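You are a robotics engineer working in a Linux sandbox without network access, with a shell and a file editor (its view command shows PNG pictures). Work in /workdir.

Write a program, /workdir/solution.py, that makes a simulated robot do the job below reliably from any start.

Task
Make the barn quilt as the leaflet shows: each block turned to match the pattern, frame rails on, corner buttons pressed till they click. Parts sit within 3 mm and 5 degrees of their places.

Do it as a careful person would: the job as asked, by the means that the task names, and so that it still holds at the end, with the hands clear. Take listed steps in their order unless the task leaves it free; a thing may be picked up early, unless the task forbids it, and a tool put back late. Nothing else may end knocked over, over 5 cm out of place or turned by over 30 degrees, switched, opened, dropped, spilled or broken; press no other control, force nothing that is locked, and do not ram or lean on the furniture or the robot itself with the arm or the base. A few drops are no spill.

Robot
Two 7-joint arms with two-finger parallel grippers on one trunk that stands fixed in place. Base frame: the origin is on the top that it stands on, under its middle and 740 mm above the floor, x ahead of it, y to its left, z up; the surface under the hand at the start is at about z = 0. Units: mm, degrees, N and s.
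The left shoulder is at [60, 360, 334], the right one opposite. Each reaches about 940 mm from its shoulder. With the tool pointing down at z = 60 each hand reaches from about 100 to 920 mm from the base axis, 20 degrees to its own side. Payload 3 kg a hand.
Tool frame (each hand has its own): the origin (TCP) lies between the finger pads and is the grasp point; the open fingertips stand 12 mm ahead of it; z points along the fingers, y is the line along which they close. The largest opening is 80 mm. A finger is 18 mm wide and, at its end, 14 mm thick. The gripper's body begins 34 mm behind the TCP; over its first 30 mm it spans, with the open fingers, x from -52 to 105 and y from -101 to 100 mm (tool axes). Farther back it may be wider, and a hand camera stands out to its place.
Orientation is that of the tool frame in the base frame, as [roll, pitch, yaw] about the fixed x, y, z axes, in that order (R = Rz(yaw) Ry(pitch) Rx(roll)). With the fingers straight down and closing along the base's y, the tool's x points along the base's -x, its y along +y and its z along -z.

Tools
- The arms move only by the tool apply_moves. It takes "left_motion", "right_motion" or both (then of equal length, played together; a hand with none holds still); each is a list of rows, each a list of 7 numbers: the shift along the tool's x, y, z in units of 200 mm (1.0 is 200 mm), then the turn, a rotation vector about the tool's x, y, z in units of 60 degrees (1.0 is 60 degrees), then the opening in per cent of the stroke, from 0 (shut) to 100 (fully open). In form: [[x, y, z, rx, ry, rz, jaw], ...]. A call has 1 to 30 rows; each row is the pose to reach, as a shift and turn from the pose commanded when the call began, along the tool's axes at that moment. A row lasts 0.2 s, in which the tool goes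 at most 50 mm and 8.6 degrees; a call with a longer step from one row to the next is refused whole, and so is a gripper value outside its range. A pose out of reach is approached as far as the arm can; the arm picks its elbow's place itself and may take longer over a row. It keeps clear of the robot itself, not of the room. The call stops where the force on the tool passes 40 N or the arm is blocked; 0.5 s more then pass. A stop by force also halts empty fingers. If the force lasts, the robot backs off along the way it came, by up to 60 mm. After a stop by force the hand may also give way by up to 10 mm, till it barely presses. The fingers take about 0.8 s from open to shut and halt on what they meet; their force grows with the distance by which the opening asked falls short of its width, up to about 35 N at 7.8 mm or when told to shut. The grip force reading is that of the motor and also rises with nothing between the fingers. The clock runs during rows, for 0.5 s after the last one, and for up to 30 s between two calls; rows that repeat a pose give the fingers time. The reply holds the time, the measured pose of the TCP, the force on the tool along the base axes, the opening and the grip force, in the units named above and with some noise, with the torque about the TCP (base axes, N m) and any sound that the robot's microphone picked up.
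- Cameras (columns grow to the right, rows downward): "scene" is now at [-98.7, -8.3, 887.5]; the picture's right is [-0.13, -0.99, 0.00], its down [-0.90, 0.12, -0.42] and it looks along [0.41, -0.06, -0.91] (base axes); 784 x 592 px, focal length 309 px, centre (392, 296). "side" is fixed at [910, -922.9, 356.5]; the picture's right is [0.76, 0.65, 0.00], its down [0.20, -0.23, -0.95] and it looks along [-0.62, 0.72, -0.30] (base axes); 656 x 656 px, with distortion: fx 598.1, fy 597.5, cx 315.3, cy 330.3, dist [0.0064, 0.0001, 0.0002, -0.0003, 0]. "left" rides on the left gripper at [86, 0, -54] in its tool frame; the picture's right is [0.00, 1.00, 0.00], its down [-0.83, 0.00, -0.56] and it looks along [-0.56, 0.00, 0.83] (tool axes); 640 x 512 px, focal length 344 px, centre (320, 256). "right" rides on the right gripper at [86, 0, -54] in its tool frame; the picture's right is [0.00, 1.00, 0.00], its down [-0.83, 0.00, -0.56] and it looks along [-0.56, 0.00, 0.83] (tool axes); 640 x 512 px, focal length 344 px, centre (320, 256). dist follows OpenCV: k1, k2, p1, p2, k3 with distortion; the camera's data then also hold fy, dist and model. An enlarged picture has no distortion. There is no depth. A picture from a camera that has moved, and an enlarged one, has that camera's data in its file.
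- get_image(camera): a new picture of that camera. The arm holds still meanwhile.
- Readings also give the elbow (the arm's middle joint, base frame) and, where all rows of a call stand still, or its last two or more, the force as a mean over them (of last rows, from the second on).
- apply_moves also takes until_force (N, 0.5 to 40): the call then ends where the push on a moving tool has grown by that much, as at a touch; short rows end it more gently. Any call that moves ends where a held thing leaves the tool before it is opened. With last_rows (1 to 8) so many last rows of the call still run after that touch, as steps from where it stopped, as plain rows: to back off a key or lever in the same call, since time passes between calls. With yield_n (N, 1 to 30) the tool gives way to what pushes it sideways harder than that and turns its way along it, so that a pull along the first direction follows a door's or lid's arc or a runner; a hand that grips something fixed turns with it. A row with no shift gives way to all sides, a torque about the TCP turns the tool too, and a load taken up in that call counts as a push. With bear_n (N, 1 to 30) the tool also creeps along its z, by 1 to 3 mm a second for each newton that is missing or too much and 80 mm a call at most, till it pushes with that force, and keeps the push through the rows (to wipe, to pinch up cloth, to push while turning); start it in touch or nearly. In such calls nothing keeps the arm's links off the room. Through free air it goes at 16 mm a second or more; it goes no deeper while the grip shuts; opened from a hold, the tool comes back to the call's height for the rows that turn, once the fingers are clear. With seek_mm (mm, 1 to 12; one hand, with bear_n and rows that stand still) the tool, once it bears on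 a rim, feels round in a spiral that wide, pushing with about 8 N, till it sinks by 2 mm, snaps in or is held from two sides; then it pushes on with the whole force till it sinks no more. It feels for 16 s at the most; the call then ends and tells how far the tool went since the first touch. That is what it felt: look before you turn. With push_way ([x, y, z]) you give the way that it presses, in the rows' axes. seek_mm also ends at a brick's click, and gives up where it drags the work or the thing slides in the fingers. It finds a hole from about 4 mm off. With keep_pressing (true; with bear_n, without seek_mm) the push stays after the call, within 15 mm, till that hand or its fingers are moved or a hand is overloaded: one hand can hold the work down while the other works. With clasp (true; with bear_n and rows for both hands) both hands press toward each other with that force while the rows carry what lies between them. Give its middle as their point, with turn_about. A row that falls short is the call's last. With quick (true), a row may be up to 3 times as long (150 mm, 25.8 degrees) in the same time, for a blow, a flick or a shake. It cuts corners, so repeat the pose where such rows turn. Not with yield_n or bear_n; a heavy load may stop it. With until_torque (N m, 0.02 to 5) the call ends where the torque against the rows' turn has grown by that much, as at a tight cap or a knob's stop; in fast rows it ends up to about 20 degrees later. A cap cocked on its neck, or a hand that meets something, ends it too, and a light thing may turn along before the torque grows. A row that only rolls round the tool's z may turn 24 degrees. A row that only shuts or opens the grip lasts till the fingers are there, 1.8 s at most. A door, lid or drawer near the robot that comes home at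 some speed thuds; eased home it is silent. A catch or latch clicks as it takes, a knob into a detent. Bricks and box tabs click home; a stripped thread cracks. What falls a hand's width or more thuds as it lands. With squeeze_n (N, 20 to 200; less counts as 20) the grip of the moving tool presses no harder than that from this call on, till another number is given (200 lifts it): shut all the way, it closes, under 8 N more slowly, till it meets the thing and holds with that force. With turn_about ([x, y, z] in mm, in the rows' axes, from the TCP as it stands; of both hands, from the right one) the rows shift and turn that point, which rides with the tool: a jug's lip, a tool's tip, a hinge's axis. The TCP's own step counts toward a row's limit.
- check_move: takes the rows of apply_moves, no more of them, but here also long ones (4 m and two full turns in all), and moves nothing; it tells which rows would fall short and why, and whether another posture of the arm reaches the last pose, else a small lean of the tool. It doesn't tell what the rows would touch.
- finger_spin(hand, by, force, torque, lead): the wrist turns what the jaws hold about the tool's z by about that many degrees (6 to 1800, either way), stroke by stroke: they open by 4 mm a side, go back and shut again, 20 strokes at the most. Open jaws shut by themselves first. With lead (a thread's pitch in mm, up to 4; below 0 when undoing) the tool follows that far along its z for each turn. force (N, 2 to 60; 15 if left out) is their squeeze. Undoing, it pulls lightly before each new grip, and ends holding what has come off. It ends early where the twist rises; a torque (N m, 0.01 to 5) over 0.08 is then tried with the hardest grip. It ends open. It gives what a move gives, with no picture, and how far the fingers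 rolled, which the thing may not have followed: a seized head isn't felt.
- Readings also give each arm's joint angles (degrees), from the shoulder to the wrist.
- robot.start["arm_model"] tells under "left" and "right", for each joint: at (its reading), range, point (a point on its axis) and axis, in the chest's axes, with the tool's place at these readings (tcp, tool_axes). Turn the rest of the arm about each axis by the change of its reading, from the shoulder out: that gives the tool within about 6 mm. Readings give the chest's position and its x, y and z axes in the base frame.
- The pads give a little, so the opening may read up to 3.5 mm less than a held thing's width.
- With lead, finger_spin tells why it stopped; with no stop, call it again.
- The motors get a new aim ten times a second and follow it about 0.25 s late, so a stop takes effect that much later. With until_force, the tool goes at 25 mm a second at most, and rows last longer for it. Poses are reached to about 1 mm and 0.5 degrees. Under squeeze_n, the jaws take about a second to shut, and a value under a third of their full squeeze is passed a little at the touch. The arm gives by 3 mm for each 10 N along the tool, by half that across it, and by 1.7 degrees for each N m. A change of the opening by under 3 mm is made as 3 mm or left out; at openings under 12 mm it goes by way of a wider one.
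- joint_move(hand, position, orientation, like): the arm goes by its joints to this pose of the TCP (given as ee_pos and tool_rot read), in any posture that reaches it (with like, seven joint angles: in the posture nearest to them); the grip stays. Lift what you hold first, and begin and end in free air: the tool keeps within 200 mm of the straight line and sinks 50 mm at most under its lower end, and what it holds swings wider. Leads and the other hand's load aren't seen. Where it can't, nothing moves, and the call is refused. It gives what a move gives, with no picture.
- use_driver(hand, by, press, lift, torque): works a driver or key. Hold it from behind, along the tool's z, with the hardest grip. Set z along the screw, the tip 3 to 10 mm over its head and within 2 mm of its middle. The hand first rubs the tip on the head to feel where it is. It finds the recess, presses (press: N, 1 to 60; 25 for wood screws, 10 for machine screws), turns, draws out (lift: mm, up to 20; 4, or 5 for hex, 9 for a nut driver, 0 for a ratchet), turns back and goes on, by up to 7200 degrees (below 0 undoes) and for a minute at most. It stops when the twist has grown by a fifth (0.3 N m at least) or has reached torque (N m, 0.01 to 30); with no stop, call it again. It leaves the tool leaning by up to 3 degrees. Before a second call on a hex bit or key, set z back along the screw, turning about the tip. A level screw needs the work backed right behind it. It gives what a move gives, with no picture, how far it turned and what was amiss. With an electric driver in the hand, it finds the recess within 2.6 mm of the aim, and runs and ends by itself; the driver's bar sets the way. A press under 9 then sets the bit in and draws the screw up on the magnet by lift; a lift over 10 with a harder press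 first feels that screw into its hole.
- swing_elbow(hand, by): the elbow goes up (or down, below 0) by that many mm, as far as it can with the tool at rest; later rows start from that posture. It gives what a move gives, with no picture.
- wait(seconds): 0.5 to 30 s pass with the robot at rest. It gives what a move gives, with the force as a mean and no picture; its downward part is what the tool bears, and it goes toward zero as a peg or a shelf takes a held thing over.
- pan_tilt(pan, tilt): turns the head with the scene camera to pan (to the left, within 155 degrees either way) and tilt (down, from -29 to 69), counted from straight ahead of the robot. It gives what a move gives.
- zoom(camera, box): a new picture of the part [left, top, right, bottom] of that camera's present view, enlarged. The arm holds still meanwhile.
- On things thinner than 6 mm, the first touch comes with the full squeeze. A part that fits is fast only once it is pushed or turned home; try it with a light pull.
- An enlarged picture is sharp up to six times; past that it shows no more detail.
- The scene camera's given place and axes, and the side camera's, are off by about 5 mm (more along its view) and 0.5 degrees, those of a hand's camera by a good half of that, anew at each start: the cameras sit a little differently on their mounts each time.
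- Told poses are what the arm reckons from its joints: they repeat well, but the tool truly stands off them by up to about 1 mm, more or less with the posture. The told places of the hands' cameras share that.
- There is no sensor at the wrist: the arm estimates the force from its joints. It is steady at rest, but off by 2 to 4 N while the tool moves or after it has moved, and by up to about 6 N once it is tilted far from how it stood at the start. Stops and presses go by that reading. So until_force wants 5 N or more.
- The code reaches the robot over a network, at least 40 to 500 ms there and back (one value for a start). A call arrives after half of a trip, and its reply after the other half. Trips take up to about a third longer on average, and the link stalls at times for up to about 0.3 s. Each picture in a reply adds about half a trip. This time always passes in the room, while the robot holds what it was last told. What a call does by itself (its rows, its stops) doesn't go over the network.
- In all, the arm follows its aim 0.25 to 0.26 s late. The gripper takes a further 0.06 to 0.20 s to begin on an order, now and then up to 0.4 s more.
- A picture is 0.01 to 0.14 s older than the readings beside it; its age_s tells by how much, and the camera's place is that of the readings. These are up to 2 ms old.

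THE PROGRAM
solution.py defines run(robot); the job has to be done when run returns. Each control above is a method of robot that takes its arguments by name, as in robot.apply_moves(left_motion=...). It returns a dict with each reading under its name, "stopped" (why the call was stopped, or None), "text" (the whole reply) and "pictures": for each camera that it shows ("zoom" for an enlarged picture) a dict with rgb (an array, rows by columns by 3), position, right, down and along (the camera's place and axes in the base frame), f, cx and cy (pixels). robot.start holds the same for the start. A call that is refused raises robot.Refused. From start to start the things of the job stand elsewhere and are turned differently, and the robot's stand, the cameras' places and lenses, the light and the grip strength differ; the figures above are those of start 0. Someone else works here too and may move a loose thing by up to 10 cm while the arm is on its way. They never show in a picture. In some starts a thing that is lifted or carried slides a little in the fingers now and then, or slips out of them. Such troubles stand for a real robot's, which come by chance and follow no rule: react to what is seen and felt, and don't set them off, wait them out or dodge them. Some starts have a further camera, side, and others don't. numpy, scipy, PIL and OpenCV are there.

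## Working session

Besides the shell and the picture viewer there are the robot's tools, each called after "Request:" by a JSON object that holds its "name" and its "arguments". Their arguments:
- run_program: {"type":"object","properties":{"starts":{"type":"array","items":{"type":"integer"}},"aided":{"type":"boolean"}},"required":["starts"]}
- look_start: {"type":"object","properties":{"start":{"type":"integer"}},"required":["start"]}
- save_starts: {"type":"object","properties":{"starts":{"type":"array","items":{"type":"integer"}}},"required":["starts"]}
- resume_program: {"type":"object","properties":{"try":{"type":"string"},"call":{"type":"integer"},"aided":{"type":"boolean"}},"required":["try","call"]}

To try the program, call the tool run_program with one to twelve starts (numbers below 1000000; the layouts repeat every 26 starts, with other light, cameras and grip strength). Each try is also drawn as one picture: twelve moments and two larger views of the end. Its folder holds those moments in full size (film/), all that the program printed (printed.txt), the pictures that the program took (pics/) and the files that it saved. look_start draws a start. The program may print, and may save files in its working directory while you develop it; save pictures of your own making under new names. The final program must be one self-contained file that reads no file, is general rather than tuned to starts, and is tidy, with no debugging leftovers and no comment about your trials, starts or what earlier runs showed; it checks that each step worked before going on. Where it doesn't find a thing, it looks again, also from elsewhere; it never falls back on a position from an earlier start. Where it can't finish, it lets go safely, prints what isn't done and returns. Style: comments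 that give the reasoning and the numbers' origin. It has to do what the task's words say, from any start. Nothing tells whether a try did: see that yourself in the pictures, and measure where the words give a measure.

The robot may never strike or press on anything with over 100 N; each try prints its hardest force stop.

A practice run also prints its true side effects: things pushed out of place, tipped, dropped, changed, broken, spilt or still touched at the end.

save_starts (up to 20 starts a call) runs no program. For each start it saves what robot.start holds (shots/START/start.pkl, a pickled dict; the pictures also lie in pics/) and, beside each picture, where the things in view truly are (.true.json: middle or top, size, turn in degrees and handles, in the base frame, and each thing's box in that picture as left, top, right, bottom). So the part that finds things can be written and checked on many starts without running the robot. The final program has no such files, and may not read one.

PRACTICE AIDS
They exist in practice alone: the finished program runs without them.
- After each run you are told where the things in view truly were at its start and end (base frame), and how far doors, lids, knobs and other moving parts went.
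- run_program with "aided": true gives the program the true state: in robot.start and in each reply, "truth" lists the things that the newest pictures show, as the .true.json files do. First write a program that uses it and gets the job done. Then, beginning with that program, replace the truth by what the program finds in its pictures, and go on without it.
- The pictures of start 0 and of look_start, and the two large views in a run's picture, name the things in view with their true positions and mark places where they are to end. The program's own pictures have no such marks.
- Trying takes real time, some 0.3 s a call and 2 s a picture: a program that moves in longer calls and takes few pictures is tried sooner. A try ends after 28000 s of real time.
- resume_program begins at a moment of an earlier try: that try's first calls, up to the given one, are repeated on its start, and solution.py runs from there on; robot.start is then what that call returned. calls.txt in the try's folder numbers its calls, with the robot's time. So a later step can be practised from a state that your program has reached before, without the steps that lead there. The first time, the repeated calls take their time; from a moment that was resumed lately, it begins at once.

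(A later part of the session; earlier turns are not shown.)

Request:
{"name": "run_program", "arguments": {"starts": [104,105,106,107,108,109,110,111,112,113,114,115]}}

```text
start 104: the program ran to its end; ended at 749 s after 560 calls; force stops 0; side effects: none; picture: runs/021_start104/film.png
truly, at the start (base frame, mm): quilt backing board middle [338.0, -248.0, 14.0], turned -35.0 degrees; yellow block middle [171.0, -59.0, 10.0], turned -43.0 degrees; blue striped block middle [154.0, -164.0, 10.0], turned 79.0 degrees; blue striped block middle [98.0, 26.0, 10.0], turned -53.0 degrees; blue striped block middle [227.0, 41.0, 10.0], turned 130.0 degrees; blue striped block middle [35.0, -182.0, 10.0], turned -131.0 degrees; red triangle block middle [186.0, 136.0, 10.0], turned 135.0 degrees; red triangle block middle [92.0, -100.0, 10.0], turned -58.0 degrees; red triangle block middle [253.0, -95.0, 10.0], turned -133.0 degrees; red triangle block middle [311.0, -40.0, 10.0], turned 36.0 degrees; green frame rail middle [456.0, -373.0, 10.0], turned 47.0 degrees; green frame rail middle [481.0, -415.0, 10.0], turned 48.0 degrees; green frame rail middle [520.0, -467.0, 10.0], turned 39.0 degrees; green frame rail middle [585.0, -511.0, 10.0], turned 67.0 degrees; white corner button middle [525.0, -229.0, 16.0], turned -39.0 degrees; white corner button middle [577.0, -311.0, 16.0], turned -40.0 degrees
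truly, at the end (base frame, mm): quilt backing board middle [368.0, -232.0, 14.0], turned -35.0 degrees; yellow block middle [368.0, -232.0, 22.0], turned -35.0 degrees; blue striped block middle [409.0, -261.0, 22.0], turned 55.0 degrees; blue striped block middle [340.0, -273.0, 22.0], turned -35.0 degrees; blue striped block middle [397.0, -191.0, 22.0], turned 145.0 degrees; blue striped block middle [327.0, -203.0, 22.0], turned -125.0 degrees; red triangle block middle [380.0, -301.0, 22.0], turned 55.0 degrees; red triangle block middle [299.0, -244.0, 22.0], turned -35.0 degrees; red triangle block middle [356.0, -162.0, 22.0], turned -125.0 degrees; red triangle block middle [438.0, -219.0, 22.0], turned 145.0 degrees; green frame rail middle [318.0, -303.0, 22.0], turned -35.0 degrees; green frame rail middle [296.0, -181.0, 22.0], turned 55.0 degrees; green frame rail middle [440.0, -282.0, 22.0], turned 55.0 degrees; green frame rail middle [418.0, -160.0, 22.0], turned 145.0 degrees; white corner button middle [490.0, -210.0, 28.0], turned -46.0 degrees; white corner button middle [389.0, -354.0, 28.0], turned -49.0 degrees
48 s: the thing is not where it was
68 s: the board is slid into easy reach
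104 s: a yellow block is in place
137 s: a blue striped block is in place
172 s: a blue striped block is in place
181 s: there is no room for the fingers
212 s: the right hand has set a blue striped block aside
248 s: a blue striped block is in place
273 s: the right hand has set a blue striped block aside
312 s: a blue striped block is in place
345 s: a red triangle block is in place
377 s: a red triangle block is in place
419 s: a red triangle block is in place
457 s: a red triangle block is in place
490 s: a frame rail is in place
527 s: a frame rail is in place
569 s: a frame rail is in place
600 s: a frame rail is in place
636 s: a corner button is in place
670 s: a corner button is in place
707 s: a corner button is in place
744 s: a corner button is in place
749 s: the quilt is finished

start 105: the program ran to its end; ended at 699 s after 513 calls; force stops 0; side effects: none; picture: runs/021_start105/film.png
truly, at the start (base frame, mm): quilt backing board middle [367.0, -204.0, 14.0], turned -39.0 degrees; yellow block middle [158.0, -43.0, 10.0], turned -42.0 degrees; blue striped block middle [147.0, -183.0, 10.0], turned 83.0 degrees; blue striped block middle [119.0, 42.0, 10.0], turned -47.0 degrees; blue striped block middle [211.0, 21.0, 10.0], turned 131.0 degrees; blue striped block middle [30.0, -187.0, 10.0], turned -134.0 degrees; red triangle block middle [168.0, 98.0, 10.0], turned 141.0 degrees; red triangle block middle [79.0, -96.0, 10.0], turned -63.0 degrees; red triangle block middle [212.0, -132.0, 10.0], turned -147.0 degrees; red triangle block middle [260.0, -49.0, 10.0], turned 28.0 degrees; green frame rail middle [379.0, -422.0, 10.0], turned 62.0 degrees; green frame rail middle [487.0, -407.0, 10.0], turned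 46.0 degrees; green frame rail middle [489.0, -470.0, 10.0], turned 50.0 degrees; green frame rail middle [556.0, -545.0, 10.0], turned 35.0 degrees; white corner button middle [491.0, -285.0, 16.0], turned -34.0 degrees; white corner button middle [600.0, -252.0, 16.0], turned -36.0 degrees
truly, at the end (base frame, mm): quilt backing board middle [367.0, -204.0, 14.0], turned -39.0 degrees; yellow block middle [367.0, -204.0, 22.0], turned -129.0 degrees; blue striped block middle [406.0, -236.0, 22.0], turned 51.0 degrees; blue striped block middle [336.0, -243.0, 22.0], turned -39.0 degrees; blue striped block middle [398.0, -165.0, 22.0], turned 141.0 degrees; blue striped block middle [328.0, -173.0, 22.0], turned -129.0 degrees; red triangle block middle [437.0, -197.0, 22.0], turned 141.0 degrees; red triangle block middle [297.0, -212.0, 22.0], turned -39.0 degrees; red triangle block middle [375.0, -275.0, 22.0], turned 52.0 degrees; red triangle block middle [359.0, -134.0, 22.0], turned -129.0 degrees; green frame rail middle [435.0, -259.0, 22.0], turned 51.0 degrees; green frame rail middle [312.0, -273.0, 22.0], turned -39.0 degrees; green frame rail middle [299.0, -149.0, 22.0], turned 51.0 degrees; green frame rail middle [422.0, -136.0, 22.0], turned 141.0 degrees; white corner button middle [490.0, -191.0, 28.0], turned -12.0 degrees; white corner button middle [354.0, -81.0, 28.0], turned -15.0 degrees
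73 s: a yellow block is in place
107 s: a blue striped block is in place
146 s: a blue striped block is in place
186 s: a blue striped block is in place
194 s: there is no room for the fingers
206 s: there is no room for the fingers
249 s: a blue striped block is in place
288 s: a red triangle block is in place
326 s: a red triangle block is in place
362 s: a red triangle block is in place
397 s: a red triangle block is in place
432 s: a frame rail is in place
470 s: a frame rail is in place
505 s: a frame rail is in place
539 s: a frame rail is in place
570 s: a corner button is in place
608 s: a corner button is in place
642 s: a corner button is in place
654 s: the thing is not where it was
693 s: a corner button is in place
699 s: the quilt is finished

start 106: the program ran to its end; ended at 705 s after 505 calls; force stops 0; side effects: none; picture: runs/021_start106/film.png
truly, at the start (base frame, mm): quilt backing board middle [246.0, -206.0, 14.0], turned -70.0 degrees; yellow block middle [303.0, 64.0, 10.0], turned -78.0 degrees; blue striped block middle [143.0, -30.0, 10.0], turned -7.0 degrees; blue striped block middle [285.0, 153.0, 10.0], turned -109.0 degrees; blue striped block middle [438.0, 59.0, 10.0], turned 119.0 degrees; blue striped block middle [120.0, 74.0, 10.0], turned 154.0 degrees; red triangle block middle [370.0, 146.0, 10.0], turned 114.0 degrees; red triangle block middle [208.0, 44.0, 10.0], turned -90.0 degrees; red triangle block middle [245.0, -31.0, 10.0], turned 163.0 degrees; red triangle block middle [337.0, -13.0, 10.0], turned -22.0 degrees; green frame rail middle [263.0, -374.0, 10.0], turned 7.0 degrees; green frame rail middle [257.0, -437.0, 10.0], turned 3.0 degrees; green frame rail middle [238.0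, -498.0, 10.0], turned 4.0 degrees; green frame rail middle [248.0, -571.0, 10.0], turned 2.0 degrees; white corner button middle [417.0, -359.0, 16.0], turned -88.0 degrees; white corner button middle [436.0, -434.0, 16.0], turned -109.0 degrees
truly, at the end (base frame, mm): quilt backing board middle [335.0, -175.0, 14.0], turned -82.0 degrees; yellow block middle [335.0, -175.0, 22.0], turned -82.0 degrees; blue striped block middle [342.0, -225.0, 22.0], turned 8.0 degrees; blue striped block middle [328.0, -126.0, 22.0], turned -172.0 degrees; blue striped block middle [384.0, -168.0, 22.0], turned 98.0 degrees; blue striped block middle [285.0, -182.0, 22.0], turned -82.0 degrees; red triangle block middle [292.0, -232.0, 22.0], turned 8.0 degrees; red triangle block middle [278.0, -133.0, 22.0], turned -82.0 degrees; red triangle block middle [377.0, -119.0, 22.0], turned -172.0 degrees; red triangle block middle [391.0, -218.0, 22.0], turned 98.0 degrees; green frame rail middle [248.0, -188.0, 22.0], turned 98.0 degrees; green frame rail middle [421.0, -163.0, 22.0], turned 98.0 degrees; green frame rail middle [322.0, -89.0, 22.0], turned 8.0 degrees; green frame rail middle [347.0, -262.0, 22.0], turned 8.0 degrees; white corner button middle [434.0, -250.0, 28.0], turned -79.0 degrees; white corner button middle [409.0, -76.0, 28.0], turned -71.0 degrees
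59 s: the board is slid into easy reach
99 s: a yellow block is in place
136 s: a blue striped block is in place
171 s: a blue striped block is in place
209 s: a blue striped block is in place
249 s: a blue striped block is in place
283 s: a red triangle block is in place
319 s: a red triangle block is in place
357 s: a red triangle block is in place
396 s: a red triangle block is in place
437 s: a frame rail is in place
474 s: a frame rail is in place
511 s: a frame rail is in place
543 s: a frame rail is in place
579 s: a corner button is in place
619 s: a corner button is in place
658 s: a corner button is in place
698 s: a corner button is in place
704 s: the quilt is finished

start 107: the program ran to its end; ended at 892 s after 655 calls; force stops 0; side effects: none; picture: runs/021_start107/film.png
truly, at the start (base frame, mm): quilt backing board middle [249.0, -124.0, 14.0], turned -94.0 degrees; yellow block middle [296.0, 146.0, 10.0], turned -97.0 degrees; blue striped block middle [212.0, 84.0, 10.0], turned 11.0 degrees; blue striped block middle [304.0, 279.0, 10.0], turned -122.0 degrees; blue striped block middle [425.0, 160.0, 10.0], turned 59.0 degrees; blue striped block middle [124.0, 247.0, 10.0], turned -149.0 degrees; red triangle block middle [513.0, 216.0, 10.0], turned 124.0 degrees; red triangle block middle [90.0, 142.0, 10.0], turned -80.0 degrees; red triangle block middle [294.0, 64.0, 10.0], turned 179.0 degrees; red triangle block middle [426.0, 35.0, 10.0], turned 5.0 degrees; green frame rail middle [226.0, -281.0, 10.0], turned 3.0 degrees; green frame rail middle [253.0, -337.0, 10.0], turned -5.0 degrees; green frame rail middle [226.0, -388.0, 10.0], turned 1.0 degrees; green frame rail middle [172.0, -460.0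, 10.0], turned 15.0 degrees; white corner button middle [337.0, -288.0, 16.0], turned -71.0 degrees; white corner button middle [431.0, -319.0, 16.0], turned -76.0 degrees
truly, at the end (base frame, mm): quilt backing board middle [264.0, -94.0, 14.0], turned -94.0 degrees; yellow block middle [264.0, -94.0, 22.0], turned -94.0 degrees; blue striped block middle [314.0, -98.0, 22.0], turned 86.0 degrees; blue striped block middle [214.0, -90.0, 22.0], turned -94.0 degrees; blue striped block middle [268.0, -44.0, 22.0], turned 176.0 degrees; blue striped block middle [260.0, -143.0, 22.0], turned -4.0 degrees; red triangle block middle [310.0, -147.0, 22.0], turned 86.0 degrees; red triangle block middle [211.0, -140.0, 22.0], turned -4.0 degrees; red triangle block middle [318.0, -47.0, 22.0], turned 175.0 degrees; red triangle block middle [218.0, -40.0, 22.0], turned -94.0 degrees; green frame rail middle [271.0, -6.0, 22.0], turned -4.0 degrees; green frame rail middle [257.0, -181.0, 22.0], turned -4.0 degrees; green frame rail middle [351.0, -100.0, 22.0], turned 86.0 degrees; green frame rail middle [177.0, -87.0, 22.0], turned 86.0 degrees; white corner button middle [345.0, -188.0, 28.0], turned -105.0 degrees; white corner button middle [170.0, -174.0, 28.0], turned 159.0 degrees
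55 s: the board is slid into easy reach
88 s: a yellow block is in place
123 s: a blue striped block is in place
160 s: a blue striped block is in place
197 s: a blue striped block is in place
222 s: the right hand has set a blue striped block aside
234 s: the thing is not where it was
249 s: a part has slipped out of the fingers
336 s: a blue striped block is in place
368 s: a red triangle block is in place
384 s: a part has slipped out of the fingers
445 s: a red triangle block is in place
484 s: a red triangle block is in place
497 s: a part has slipped out of the fingers
566 s: a red triangle block is in place
600 s: a frame rail is in place
636 s: a frame rail is in place
673 s: a frame rail is in place
694 s: the right hand has set a frame rail aside
731 s: a frame rail is in place
770 s: a corner button is in place
802 s: a corner button is in place
836 s: a corner button is in place
884 s: a corner button is in place
892 s: the quilt is finished

start 108: the program ran to its end; ended at 415 s after 314 calls; force stops 0; side effects: none; picture: runs/021_start108/film.png
truly, at the start (base frame, mm): quilt backing board middle [240.0, -89.0, 14.0], turned -93.0 degrees; yellow block middle [297.0, 169.0, 10.0], turned -83.0 degrees; blue striped block middle [177.0, 67.0, 10.0], turned 26.0 degrees; blue striped block middle [286.0, 286.0, 10.0], turned -112.0 degrees; blue striped block middle [445.0, 164.0, 10.0], turned 90.0 degrees; blue striped block middle [85.0, 108.0, 10.0], turned 163.0 degrees; red triangle block middle [469.0, 246.0, 10.0], turned 99.0 degrees; red triangle block middle [158.0, 187.0, 10.0], turned -82.0 degrees; red triangle block middle [294.0, 89.0, 10.0], turned 178.0 degrees; red triangle block middle [406.0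, 85.0, 10.0], turned 7.0 degrees; green frame rail middle [261.0, -270.0, 10.0], turned 13.0 degrees; green frame rail middle [241.0, -329.0, 10.0], turned -2.0 degrees; green frame rail middle [252.0, -397.0, 10.0], turned -7.0 degrees; green frame rail middle [260.0, -466.0, 10.0], turned -14.0 degrees; white corner button middle [413.0, -232.0, 16.0], turned -123.0 degrees; white corner button middle [413.0, -317.0, 16.0], turned -58.0 degrees
truly, at the end (base frame, mm): quilt backing board middle [255.0, -88.0, 14.0], turned -93.0 degrees; yellow block middle [255.0, -88.0, 22.0], turned -93.0 degrees; blue striped block middle [193.0, -15.0, 31.0], turned -47.0 degrees; blue striped block middle [257.0, -38.0, 22.0], turned 177.0 degrees; blue striped block middle [305.0, -91.0, 22.0], turned 87.0 degrees; blue striped block middle [85.0, 108.0, 10.0], turned 163.0 degrees; red triangle block middle [469.0, 246.0, 10.0], turned 99.0 degrees; red triangle block middle [158.0, 187.0, 10.0], turned -82.0 degrees; red triangle block middle [294.0, 89.0, 10.0], turned 178.0 degrees; red triangle block middle [406.0, 85.0, 10.0], turned 7.0 degrees; green frame rail middle [261.0, -270.0, 10.0], turned 13.0 degrees; green frame rail middle [241.0, -329.0, 10.0], turned -2.0 degrees; green frame rail middle [252.0, -397.0, 10.0], turned -7.0 degrees; green frame rail middle [260.0, -466.0, 10.0], turned -14.0 degrees; white corner button middle [413.0, -232.0, 16.0], turned -123.0 degrees; white corner button middle [413.0, -317.0, 16.0], turned -58.0 degrees
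61 s: the board is slid into easy reach
70 s: the thing is not where it was
107 s: a yellow block is in place
143 s: a blue striped block is in place
183 s: a blue striped block is in place
199 s: a part has slipped out of the fingers
232 s: there is no room for the fingers
242 s: there is no room for the fingers
252 s: there is no room for the fingers
261 s: there is no room for the fingers
271 s: there is no room for the fingers
281 s: there is no room for the fingers
290 s: there is no room for the fingers
300 s: there is no room for the fingers
310 s: there is no room for the fingers
319 s: there is no room for the fingers
329 s: there is no room for the fingers
339 s: there is no room for the fingers
348 s: there is no room for the fingers
358 s: there is no room for the fingers
368 s: there is no room for the fingers
378 s: there is no room for the fingers
387 s: there is no room for the fingers
397 s: there is no room for the fingers
407 s: there is no room for the fingers
414 s: not done: 2 x blue striped block, 4 x red triangle block, 4 x frame rail, 4 x corner button

start 109: the program ran to its end; ended at 800 s after 566 calls; force stops 0; side effects: none; picture: runs/021_start109/film.png
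truly, at the start (base frame, mm): quilt backing board middle [301.0, -247.0, 14.0], turned -46.0 degrees; yellow block middle [184.0, -35.0, 10.0], turned -40.0 degrees; blue striped block middle [158.0, -174.0, 10.0], turned 53.0 degrees; blue striped block middle [85.0, 42.0, 10.0], turned -62.0 degrees; blue striped block middle [224.0, 26.0, 10.0], turned 124.0 degrees; blue striped block middle [20.0, -159.0, 10.0], turned -109.0 degrees; red triangle block middle [202.0, 144.0, 10.0], turned 168.0 degrees; red triangle block middle [75.0, -65.0, 10.0], turned -28.0 degrees; red triangle block middle [207.0, -123.0, 10.0], turned -131.0 degrees; red triangle block middle [299.0, -28.0, 10.0], turned 41.0 degrees; green frame rail middle [401.0, -391.0, 10.0], turned 68.0 degrees; green frame rail middle [493.0, -412.0, 10.0], turned 49.0 degrees; green frame rail middle [530.0, -448.0, 10.0], turned 42.0 degrees; green frame rail middle [578.0, -524.0, 10.0], turned 52.0 degrees; white corner button middle [454.0, -184.0, 16.0], turned -20.0 degrees; white corner button middle [523.0, -274.0, 16.0], turned -68.0 degrees
truly, at the end (base frame, mm): quilt backing board middle [348.0, -181.0, 14.0], turned -46.0 degrees; yellow block middle [348.0, -181.0, 22.0], turned -46.0 degrees; blue striped block middle [382.0, -217.0, 22.0], turned 44.0 degrees; blue striped block middle [312.0, -216.0, 22.0], turned -46.0 degrees; blue striped block middle [384.0, -146.0, 22.0], turned 134.0 degrees; blue striped block middle [313.0, -145.0, 22.0], turned -136.0 degrees; red triangle block middle [349.0, -110.0, 22.0], turned -136.0 degrees; red triangle block middle [347.0, -252.0, 22.0], turned 44.0 degrees; red triangle block middle [277.0, -180.0, 22.0], turned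 -46.0 degrees; red triangle block middle [418.0, -182.0, 22.0], turned 134.0 degrees; green frame rail middle [409.0, -244.0, 22.0], turned 44.0 degrees; green frame rail middle [285.0, -242.0, 22.0], turned -46.0 degrees; green frame rail middle [287.0, -118.0, 22.0], turned 44.0 degrees; green frame rail middle [411.0, -120.0, 22.0], turned 134.0 degrees; white corner button middle [346.0, -305.0, 28.0], turned -34.0 degrees; white corner button middle [472.0, -183.0, 28.0], turned -55.0 degrees
69 s: the right hand has set a corner button aside
78 s: the thing is not where it was
118 s: a yellow block is in place
153 s: a blue striped block is in place
193 s: a blue striped block is in place
229 s: a blue striped block is in place
253 s: the right hand has set a blue striped block aside
292 s: a blue striped block is in place
327 s: a red triangle block is in place
364 s: a red triangle block is in place
402 s: a red triangle block is in place
426 s: the right arm has swung its elbow out of the planned way
438 s: the right hand has set a red triangle block aside
486 s: a red triangle block is in place
520 s: a frame rail is in place
559 s: a frame rail is in place
600 s: a frame rail is in place
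637 s: a frame rail is in place
672 s: a corner button is in place
710 s: a corner button is in place
747 s: a corner button is in place
791 s: a corner button is in place
800 s: the quilt is finished

start 110: the program ran to its end; ended at 773 s after 559 calls; force stops 0; side effects: none; picture: runs/021_start110/film.png
truly, at the start (base frame, mm): quilt backing board middle [256.0, -210.0, 14.0], turned -88.0 degrees; yellow block middle [288.0, 48.0, 10.0], turned -80.0 degrees; blue striped block middle [120.0, -40.0, 10.0], turned 17.0 degrees; blue striped block middle [307.0, 158.0, 10.0], turned -105.0 degrees; blue striped block middle [386.0, 54.0, 10.0], turned 112.0 degrees; blue striped block middle [182.0, 179.0, 10.0], turned -175.0 degrees; red triangle block middle [391.0, 174.0, 10.0], turned 117.0 degrees; red triangle block middle [178.0, 80.0, 10.0], turned -86.0 degrees; red triangle block middle [292.0, -28.0, 10.0], turned 177.0 degrees; red triangle block middle [392.0, -42.0, 10.0], turned -27.0 degrees; green frame rail middle [224.0, -360.0, 10.0], turned -1.0 degrees; green frame rail middle [195.0, -435.0, 10.0], turned -4.0 degrees; green frame rail middle [256.0, -484.0, 10.0], turned -3.0 degrees; green frame rail middle [243.0, -562.0, 10.0], turned 2.0 degrees; white corner button middle [419.0, -394.0, 16.0], turned -70.0 degrees; white corner button middle [371.0, -344.0, 16.0], turned -73.0 degrees
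truly, at the end (base frame, mm): quilt backing board middle [330.0, -166.0, 14.0], turned -88.0 degrees; yellow block middle [330.0, -166.0, 22.0], turned -88.0 degrees; blue striped block middle [281.0, -168.0, 22.0], turned -88.0 degrees; blue striped block middle [332.0, -216.0, 22.0], turned 2.0 degrees; blue striped block middle [380.0, -165.0, 22.0], turned 92.0 degrees; blue striped block middle [329.0, -116.0, 22.0], turned -178.0 degrees; red triangle block middle [282.0, -218.0, 22.0], turned 2.0 degrees; red triangle block middle [382.0, -215.0, 22.0], turned 92.0 degrees; red triangle block middle [379.0, -115.0, 22.0], turned -178.0 degrees; red triangle block middle [279.0, -118.0, 22.0], turned -88.0 degrees; green frame rail middle [418.0, -163.0, 22.0], turned 92.0 degrees; green frame rail middle [243.0, -169.0, 22.0], turned 92.0 degrees; green frame rail middle [328.0, -79.0, 22.0], turned 2.0 degrees; green frame rail middle [333.0, -254.0, 22.0], turned 2.0 degrees; white corner button middle [421.0, -251.0, 28.0], turned -45.0 degrees; white corner button middle [415.0, -76.0, 28.0], turned -41.0 degrees
62 s: the right hand has set a red triangle block aside
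85 s: the board is slid into easy reach
122 s: a yellow block is in place
156 s: a blue striped block is in place
192 s: a blue striped block is in place
231 s: a blue striped block is in place
265 s: a blue striped block is in place
300 s: a red triangle block is in place
338 s: a red triangle block is in place
374 s: a red triangle block is in place
412 s: a red triangle block is in place
461 s: a frame rail is in place
499 s: a frame rail is in place
537 s: a frame rail is in place
551 s: the right arm does not stand as planned
581 s: the right hand has set a frame rail aside
618 s: a frame rail is in place
655 s: a corner button is in place
693 s: a corner button is in place
729 s: a corner button is in place
768 s: a corner button is in place
773 s: the quilt is finished

start 111: the program ran to its end; ended at 847 s after 502 calls; force stops 0; side effects: none; picture: runs/021_start111/film.png
truly, at the start (base frame, mm): quilt backing board middle [294.0, -103.0, 14.0], turned -81.0 degrees; yellow block middle [287.0, 142.0, 10.0], turned -97.0 degrees; blue striped block middle [160.0, 75.0, 10.0], turned 7.0 degrees; blue striped block middle [310.0, 288.0, 10.0], turned -88.0 degrees; blue striped block middle [382.0, 154.0, 10.0], turned 65.0 degrees; blue striped block middle [168.0, 269.0, 10.0], turned -137.0 degrees; red triangle block middle [472.0, 238.0, 10.0], turned 88.0 degrees; red triangle block middle [114.0, 153.0, 10.0], turned -120.0 degrees; red triangle block middle [294.0, 56.0, 10.0], turned -173.0 degrees; red triangle block middle [458.0, 68.0, 10.0], turned 12.0 degrees; green frame rail middle [242.0, -279.0, 10.0], turned 2.0 degrees; green frame rail middle [223.0, -336.0, 10.0], turned -9.0 degrees; green frame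 rail middle [250.0, -390.0, 10.0], turned 0.0 degrees; green frame rail middle [246.0, -472.0, 10.0], turned 2.0 degrees; white corner button middle [385.0, -263.0, 16.0], turned -68.0 degrees; white corner button middle [431.0, -291.0, 16.0], turned -104.0 degrees
truly, at the end (base frame, mm): quilt backing board middle [294.0, -104.0, 14.0], turned -82.0 degrees; yellow block middle [294.0, -104.0, 22.0], turned -81.0 degrees; blue striped block middle [302.0, -153.0, 22.0], turned 8.0 degrees; blue striped block middle [287.0, -54.0, 22.0], turned -172.0 degrees; blue striped block middle [344.0, -96.0, 22.0], turned 99.0 degrees; blue striped block middle [245.0, -111.0, 22.0], turned -81.0 degrees; red triangle block middle [252.0, -161.0, 22.0], turned 9.0 degrees; red triangle block middle [238.0, -62.0, 22.0], turned -82.0 degrees; red triangle block middle [336.0, -47.0, 22.0], turned -172.0 degrees; red triangle block middle [351.0, -146.0, 22.0], turned 98.0 degrees; green frame rail middle [307.0, -190.0, 22.0], turned 8.0 degrees; green frame rail middle [208.0, -117.0, 22.0], turned 98.0 degrees; green frame rail middle [282.0, -17.0, 22.0], turned 9.0 degrees; green frame rail middle [381.0, -91.0, 22.0], turned 98.0 degrees; white corner button middle [394.0, -178.0, 28.0], turned -58.0 degrees; white corner button middle [368.0, -4.0, 28.0], turned -66.0 degrees
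86 s: a yellow block is in place
130 s: a blue striped block is in place
180 s: a blue striped block is in place
223 s: a blue striped block is in place
252 s: the right hand has set a blue striped block aside
296 s: a blue striped block is in place
338 s: a red triangle block is in place
383 s: a red triangle block is in place
428 s: a red triangle block is in place
475 s: a red triangle block is in place
519 s: a frame rail is in place
569 s: a frame rail is in place
617 s: a frame rail is in place
666 s: a frame rail is in place
709 s: a corner button is in place
752 s: a corner button is in place
797 s: a corner button is in place
839 s: a corner button is in place
846 s: the quilt is finished

start 112: the program ran to its end; ended at 912 s after 534 calls; force stops 0; side effects: none; picture: runs/021_start112/film.png
truly, at the start (base frame, mm): quilt backing board middle [300.0, -243.0, 14.0], turned -43.0 degrees; yellow block middle [170.0, -34.0, 10.0], turned -28.0 degrees; blue striped block middle [148.0, -191.0, 10.0], turned 49.0 degrees; blue striped block middle [106.0, 53.0, 10.0], turned -55.0 degrees; blue striped block middle [232.0, 33.0, 10.0], turned 109.0 degrees; blue striped block middle [-17.0, -106.0, 10.0], turned -162.0 degrees; red triangle block middle [272.0, 149.0, 10.0], turned 149.0 degrees; red triangle block middle [105.0, -82.0, 10.0], turned -23.0 degrees; red triangle block middle [222.0, -103.0, 10.0], turned -122.0 degrees; red triangle block middle [310.0, -14.0, 10.0], turned 24.0 degrees; green frame rail middle [359.0, -431.0, 10.0], turned 61.0 degrees; green frame rail middle [479.0, -415.0, 10.0], turned 38.0 degrees; green frame rail middle [492.0, -494.0, 10.0], turned 40.0 degrees; green frame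 rail middle [548.0, -547.0, 10.0], turned 39.0 degrees; white corner button middle [578.0, -258.0, 16.0], turned -72.0 degrees; white corner button middle [472.0, -345.0, 16.0], turned -80.0 degrees
truly, at the end (base frame, mm): quilt backing board middle [360.0, -213.0, 14.0], turned -43.0 degrees; yellow block middle [361.0, -213.0, 22.0], turned -43.0 degrees; blue striped block middle [397.0, -247.0, 22.0], turned 47.0 degrees; blue striped block middle [324.0, -179.0, 22.0], turned -133.0 degrees; blue striped block middle [395.0, -177.0, 22.0], turned 137.0 degrees; blue striped block middle [326.0, -250.0, 22.0], turned -43.0 degrees; red triangle block middle [431.0, -211.0, 22.0], turned 137.0 degrees; red triangle block middle [290.0, -215.0, 22.0], turned -43.0 degrees; red triangle block middle [363.0, -284.0, 22.0], turned 47.0 degrees; red triangle block middle [358.0, -143.0, 22.0], turned -133.0 degrees; green frame rail middle [297.0, -153.0, 22.0], turned 47.0 degrees; green frame rail middle [424.0, -273.0, 22.0], turned 47.0 degrees; green frame rail middle [420.0, -149.0, 22.0], turned 137.0 degrees; green frame rail middle [301.0, -277.0, 22.0], turned -43.0 degrees; white corner button middle [237.0, -217.0, 28.0], turned -85.0 degrees; white corner button middle [357.0, -90.0, 28.0], turned -31.0 degrees
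71 s: the board is slid into easy reach
118 s: a yellow block is in place
161 s: a blue striped block is in place
209 s: a blue striped block is in place
223 s: the thing is not where it was
273 s: a blue striped block is in place
333 s: a blue striped block is in place
384 s: a red triangle block is in place
431 s: a red triangle block is in place
479 s: a red triangle block is in place
527 s: a red triangle block is in place
567 s: a frame rail is in place
612 s: a frame rail is in place
656 s: a frame rail is in place
700 s: a frame rail is in place
742 s: a corner button is in place
786 s: a corner button is in place
830 s: a corner button is in place
859 s: the right hand has set a corner button aside
903 s: a corner button is in place
910 s: the quilt is finished

start 113: the program ran to its end; ended at 912 s after 616 calls; force stops 1, the hardest at 40 N; side effects: none; picture: runs/021_start113/film.png
truly, at the start (base frame, mm): quilt backing board middle [367.0, -203.0, 14.0], turned -40.0 degrees; yellow block middle [175.0, -29.0, 10.0], turned -30.0 degrees; blue striped block middle [115.0, -210.0, 10.0], turned 19.0 degrees; blue striped block middle [88.0, 31.0, 10.0], turned -45.0 degrees; blue striped block middle [243.0, 59.0, 10.0], turned 135.0 degrees; blue striped block middle [15.0, -167.0, 10.0], turned -166.0 degrees; red triangle block middle [260.0, 166.0, 10.0], turned 103.0 degrees; red triangle block middle [65.0, -100.0, 10.0], turned -23.0 degrees; red triangle block middle [236.0, -96.0, 10.0], turned -150.0 degrees; red triangle block middle [296.0, 19.0, 10.0], turned 41.0 degrees; green frame rail middle [392.0, -402.0, 10.0], turned 31.0 degrees; green frame rail middle [456.0, -442.0, 10.0], turned 46.0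 degrees; green frame rail middle [487.0, -477.0, 10.0], turned 40.0 degrees; green frame rail middle [498.0, -582.0, 10.0], turned 16.0 degrees; white corner button middle [477.0, -291.0, 16.0], turned -52.0 degrees; white corner button middle [566.0, -402.0, 16.0], turned -17.0 degrees
truly, at the end (base frame, mm): quilt backing board middle [367.0, -219.0, 14.0], turned -28.0 degrees; yellow block middle [367.0, -219.0, 22.0], turned -118.0 degrees; blue striped block middle [411.0, -243.0, 22.0], turned 62.0 degrees; blue striped block middle [323.0, -195.0, 22.0], turned -118.0 degrees; blue striped block middle [343.0, -263.0, 22.0], turned -28.0 degrees; blue striped block middle [391.0, -175.0, 22.0], turned 152.0 degrees; red triangle block middle [387.0, -287.0, 22.0], turned 62.0 degrees; red triangle block middle [299.0, -239.0, 22.0], turned -28.0 degrees; red triangle block middle [346.0, -151.0, 22.0], turned -118.0 degrees; red triangle block middle [435.0, -199.0, 22.0], turned 152.0 degrees; green frame rail middle [444.0, -260.0, 22.0], turned 62.0 degrees; green frame rail middle [408.0, -142.0, 22.0], turned 152.0 degrees; green frame rail middle [325.0, -296.0, 22.0], turned -28.0 degrees; green frame rail middle [290.0, -177.0, 22.0], turned 62.0 degrees; white corner button middle [485.0, -183.0, 28.0], turned -19.0 degrees; white corner button middle [402.0, -337.0, 28.0], turned -15.0 degrees
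61 s: the board is slid into easy reach
102 s: a yellow block is in place
133 s: the right hand has set a blue striped block aside
176 s: a blue striped block is in place
204 s: the right hand has set a blue striped block aside
244 s: a blue striped block is in place
284 s: the right hand has set a blue striped block aside
326 s: a blue striped block is in place
361 s: the right hand has set a blue striped block aside
400 s: a blue striped block is in place
432 s: the right hand fell short of its aim: stopped in row 1 (right hand): the force on the tool passed its limit at 40 N (the readings are from after the stop); the commanded pose is now the measured one
464 s: a red triangle block is in place
501 s: a red triangle block is in place
546 s: a red triangle block is in place
589 s: a red triangle block is in place
624 s: a frame rail is in place
672 s: a frame rail is in place
712 s: a frame rail is in place
749 s: a frame rail is in place
785 s: a corner button is in place
818 s: a corner button is in place
859 s: a corner button is in place
906 s: a corner button is in place
911 s: the quilt is finished

start 114: the program ran to its end; ended at 894 s after 597 calls; force stops 1, the hardest at 40 N; side effects: none; picture: runs/021_start114/film.png
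truly, at the start (base frame, mm): quilt backing board middle [240.0, -201.0, 14.0], turned -79.0 degrees; yellow block middle [293.0, 57.0, 10.0], turned -85.0 degrees; blue striped block middle [203.0, -26.0, 10.0], turned -15.0 degrees; blue striped block middle [288.0, 134.0, 10.0], turned -88.0 degrees; blue striped block middle [401.0, 60.0, 10.0], turned 100.0 degrees; blue striped block middle [203.0, 156.0, 10.0], turned -170.0 degrees; red triangle block middle [481.0, 148.0, 10.0], turned 55.0 degrees; red triangle block middle [140.0, 63.0, 10.0], turned -110.0 degrees; red triangle block middle [290.0, -31.0, 10.0], turned 161.0 degrees; red triangle block middle [409.0, -111.0, 10.0], turned -29.0 degrees; green frame rail middle [264.0, -374.0, 10.0], turned 0.0 degrees; green frame rail middle [190.0, -426.0, 10.0], turned 10.0 degrees; green frame rail middle [239.0, -496.0, 10.0], turned 3.0 degrees; green frame rail middle [221.0, -583.0, 10.0], turned -21.0 degrees; white corner button middle [302.0, -431.0, 16.0], turned -56.0 degrees; white corner button middle [421.0, -362.0, 16.0], turned -65.0 degrees
truly, at the end (base frame, mm): quilt backing board middle [255.0, -81.0, 14.0], turned -90.0 degrees; yellow block middle [255.0, -81.0, 22.0], turned -90.0 degrees; blue striped block middle [255.0, -131.0, 22.0], turned 0.0 degrees; blue striped block middle [205.0, -81.0, 22.0], turned -90.0 degrees; blue striped block middle [305.0, -81.0, 22.0], turned 89.0 degrees; blue striped block middle [255.0, -31.0, 22.0], turned 180.0 degrees; red triangle block middle [204.0, -130.0, 22.0], turned 0.0 degrees; red triangle block middle [304.0, -131.0, 22.0], turned 90.0 degrees; red triangle block middle [205.0, -31.0, 22.0], turned -91.0 degrees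; red triangle block middle [305.0, -31.0, 22.0], turned 180.0 degrees; green frame rail middle [342.0, -81.0, 22.0], turned 90.0 degrees; green frame rail middle [167.0, -80.0, 22.0], turned 90.0 degrees; green frame rail middle [254.0, -168.0, 22.0], turned 0.0 degrees; green frame rail middle [255.0, 7.0, 22.0], turned 0.0 degrees; white corner button middle [167.0, -168.0, 28.0], turned 3.0 degrees; white corner button middle [343.0, 6.0, 28.0], turned -3.0 degrees
68 s: the right hand has set a blue striped block aside
80 s: the thing is not where it was
110 s: the right hand has set a red triangle block aside
136 s: the board is slid into easy reach
173 s: a yellow block is in place
209 s: a blue striped block is in place
246 s: a blue striped block is in place
283 s: a blue striped block is in place
323 s: a blue striped block is in place
364 s: a red triangle block is in place
411 s: a red triangle block is in place
450 s: a red triangle block is in place
491 s: a red triangle block is in place
547 s: a frame rail is in place
586 s: a frame rail is in place
625 s: a frame rail is in place
654 s: the right hand has set a frame rail aside
699 s: a frame rail is in place
744 s: a corner button is in place
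789 s: a corner button is in place
835 s: a corner button is in place
887 s: a corner button is in place
894 s: the quilt is finished

start 115: the program ran to its end; ended at 1050 s after 622 calls; force stops 0; side effects: none; picture: runs/021_start115/film.png
truly, at the start (base frame, mm): quilt backing board middle [260.0, -252.0, 14.0], turned -79.0 degrees; yellow block middle [317.0, 21.0, 10.0], turned -89.0 degrees; blue striped block middle [144.0, -79.0, 10.0], turned 12.0 degrees; blue striped block middle [287.0, 111.0, 10.0], turned -100.0 degrees; blue striped block middle [408.0, 14.0, 10.0], turned 105.0 degrees; blue striped block middle [91.0, 57.0, 10.0], turned -169.0 degrees; red triangle block middle [395.0, 94.0, 10.0], turned 69.0 degrees; red triangle block middle [169.0, 2.0, 10.0], turned -82.0 degrees; red triangle block middle [277.0, -86.0, 10.0], turned -173.0 degrees; red triangle block middle [367.0, -84.0, 10.0], turned 4.0 degrees; green frame rail middle [212.0, -423.0, 10.0], turned -13.0 degrees; green frame rail middle [172.0, -483.0, 10.0], turned -1.0 degrees; green frame rail middle [229.0, -546.0, 10.0], turned -5.0 degrees; green frame rail middle [219.0, -645.0, 10.0], turned 19.0 degrees; white corner button middle [441.0, -310.0, 16.0], turned -100.0 degrees; white corner button middle [437.0, -435.0, 16.0], turned -73.0 degrees
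truly, at the end (base frame, mm): quilt backing board middle [318.0, -147.0, 14.0], turned -80.0 degrees; yellow block middle [319.0, -147.0, 22.0], turned -79.0 degrees; blue striped block middle [328.0, -197.0, 22.0], turned 11.0 degrees; blue striped block middle [309.0, -98.0, 22.0], turned -170.0 degrees; blue striped block middle [367.0, -138.0, 22.0], turned 100.0 degrees; blue striped block middle [269.0, -157.0, 22.0], turned -80.0 degrees; red triangle block middle [260.0, -107.0, 22.0], turned -80.0 degrees; red triangle block middle [358.0, -89.0, 22.0], turned -169.0 degrees; red triangle block middle [377.0, -188.0, 22.0], turned 100.0 degrees; red triangle block middle [279.0, -206.0, 22.0], turned 10.0 degrees; green frame rail middle [303.0, -62.0, 22.0], turned 10.0 degrees; green frame rail middle [232.0, -163.0, 22.0], turned 100.0 degrees; green frame rail middle [334.0, -233.0, 22.0], turned 10.0 degrees; green frame rail middle [404.0, -131.0, 22.0], turned 100.0 degrees; white corner button middle [420.0, -218.0, 28.0], turned -90.0 degrees; white corner button middle [389.0, -46.0, 28.0], turned -34.0 degrees
83 s: the right hand has set a red triangle block aside
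116 s: the right hand has set a red triangle block aside
146 s: the board is slid into easy reach
186 s: a yellow block is in place
231 s: a blue striped block is in place
272 s: a blue striped block is in place
312 s: a blue striped block is in place
356 s: a blue striped block is in place
398 s: a red triangle block is in place
443 s: a red triangle block is in place
462 s: a part has slipped out of the fingers
527 s: a red triangle block is in place
546 s: a part has slipped out of the fingers
643 s: a red triangle block is in place
698 s: a frame rail is in place
742 s: a frame rail is in place
788 s: a frame rail is in place
817 s: the right hand has set a frame rail aside
862 s: a frame rail is in place
902 s: a corner button is in place
950 s: a corner button is in place
997 s: a corner button is in place
1042 s: a corner button is in place
1048 s: the quilt is finished
```

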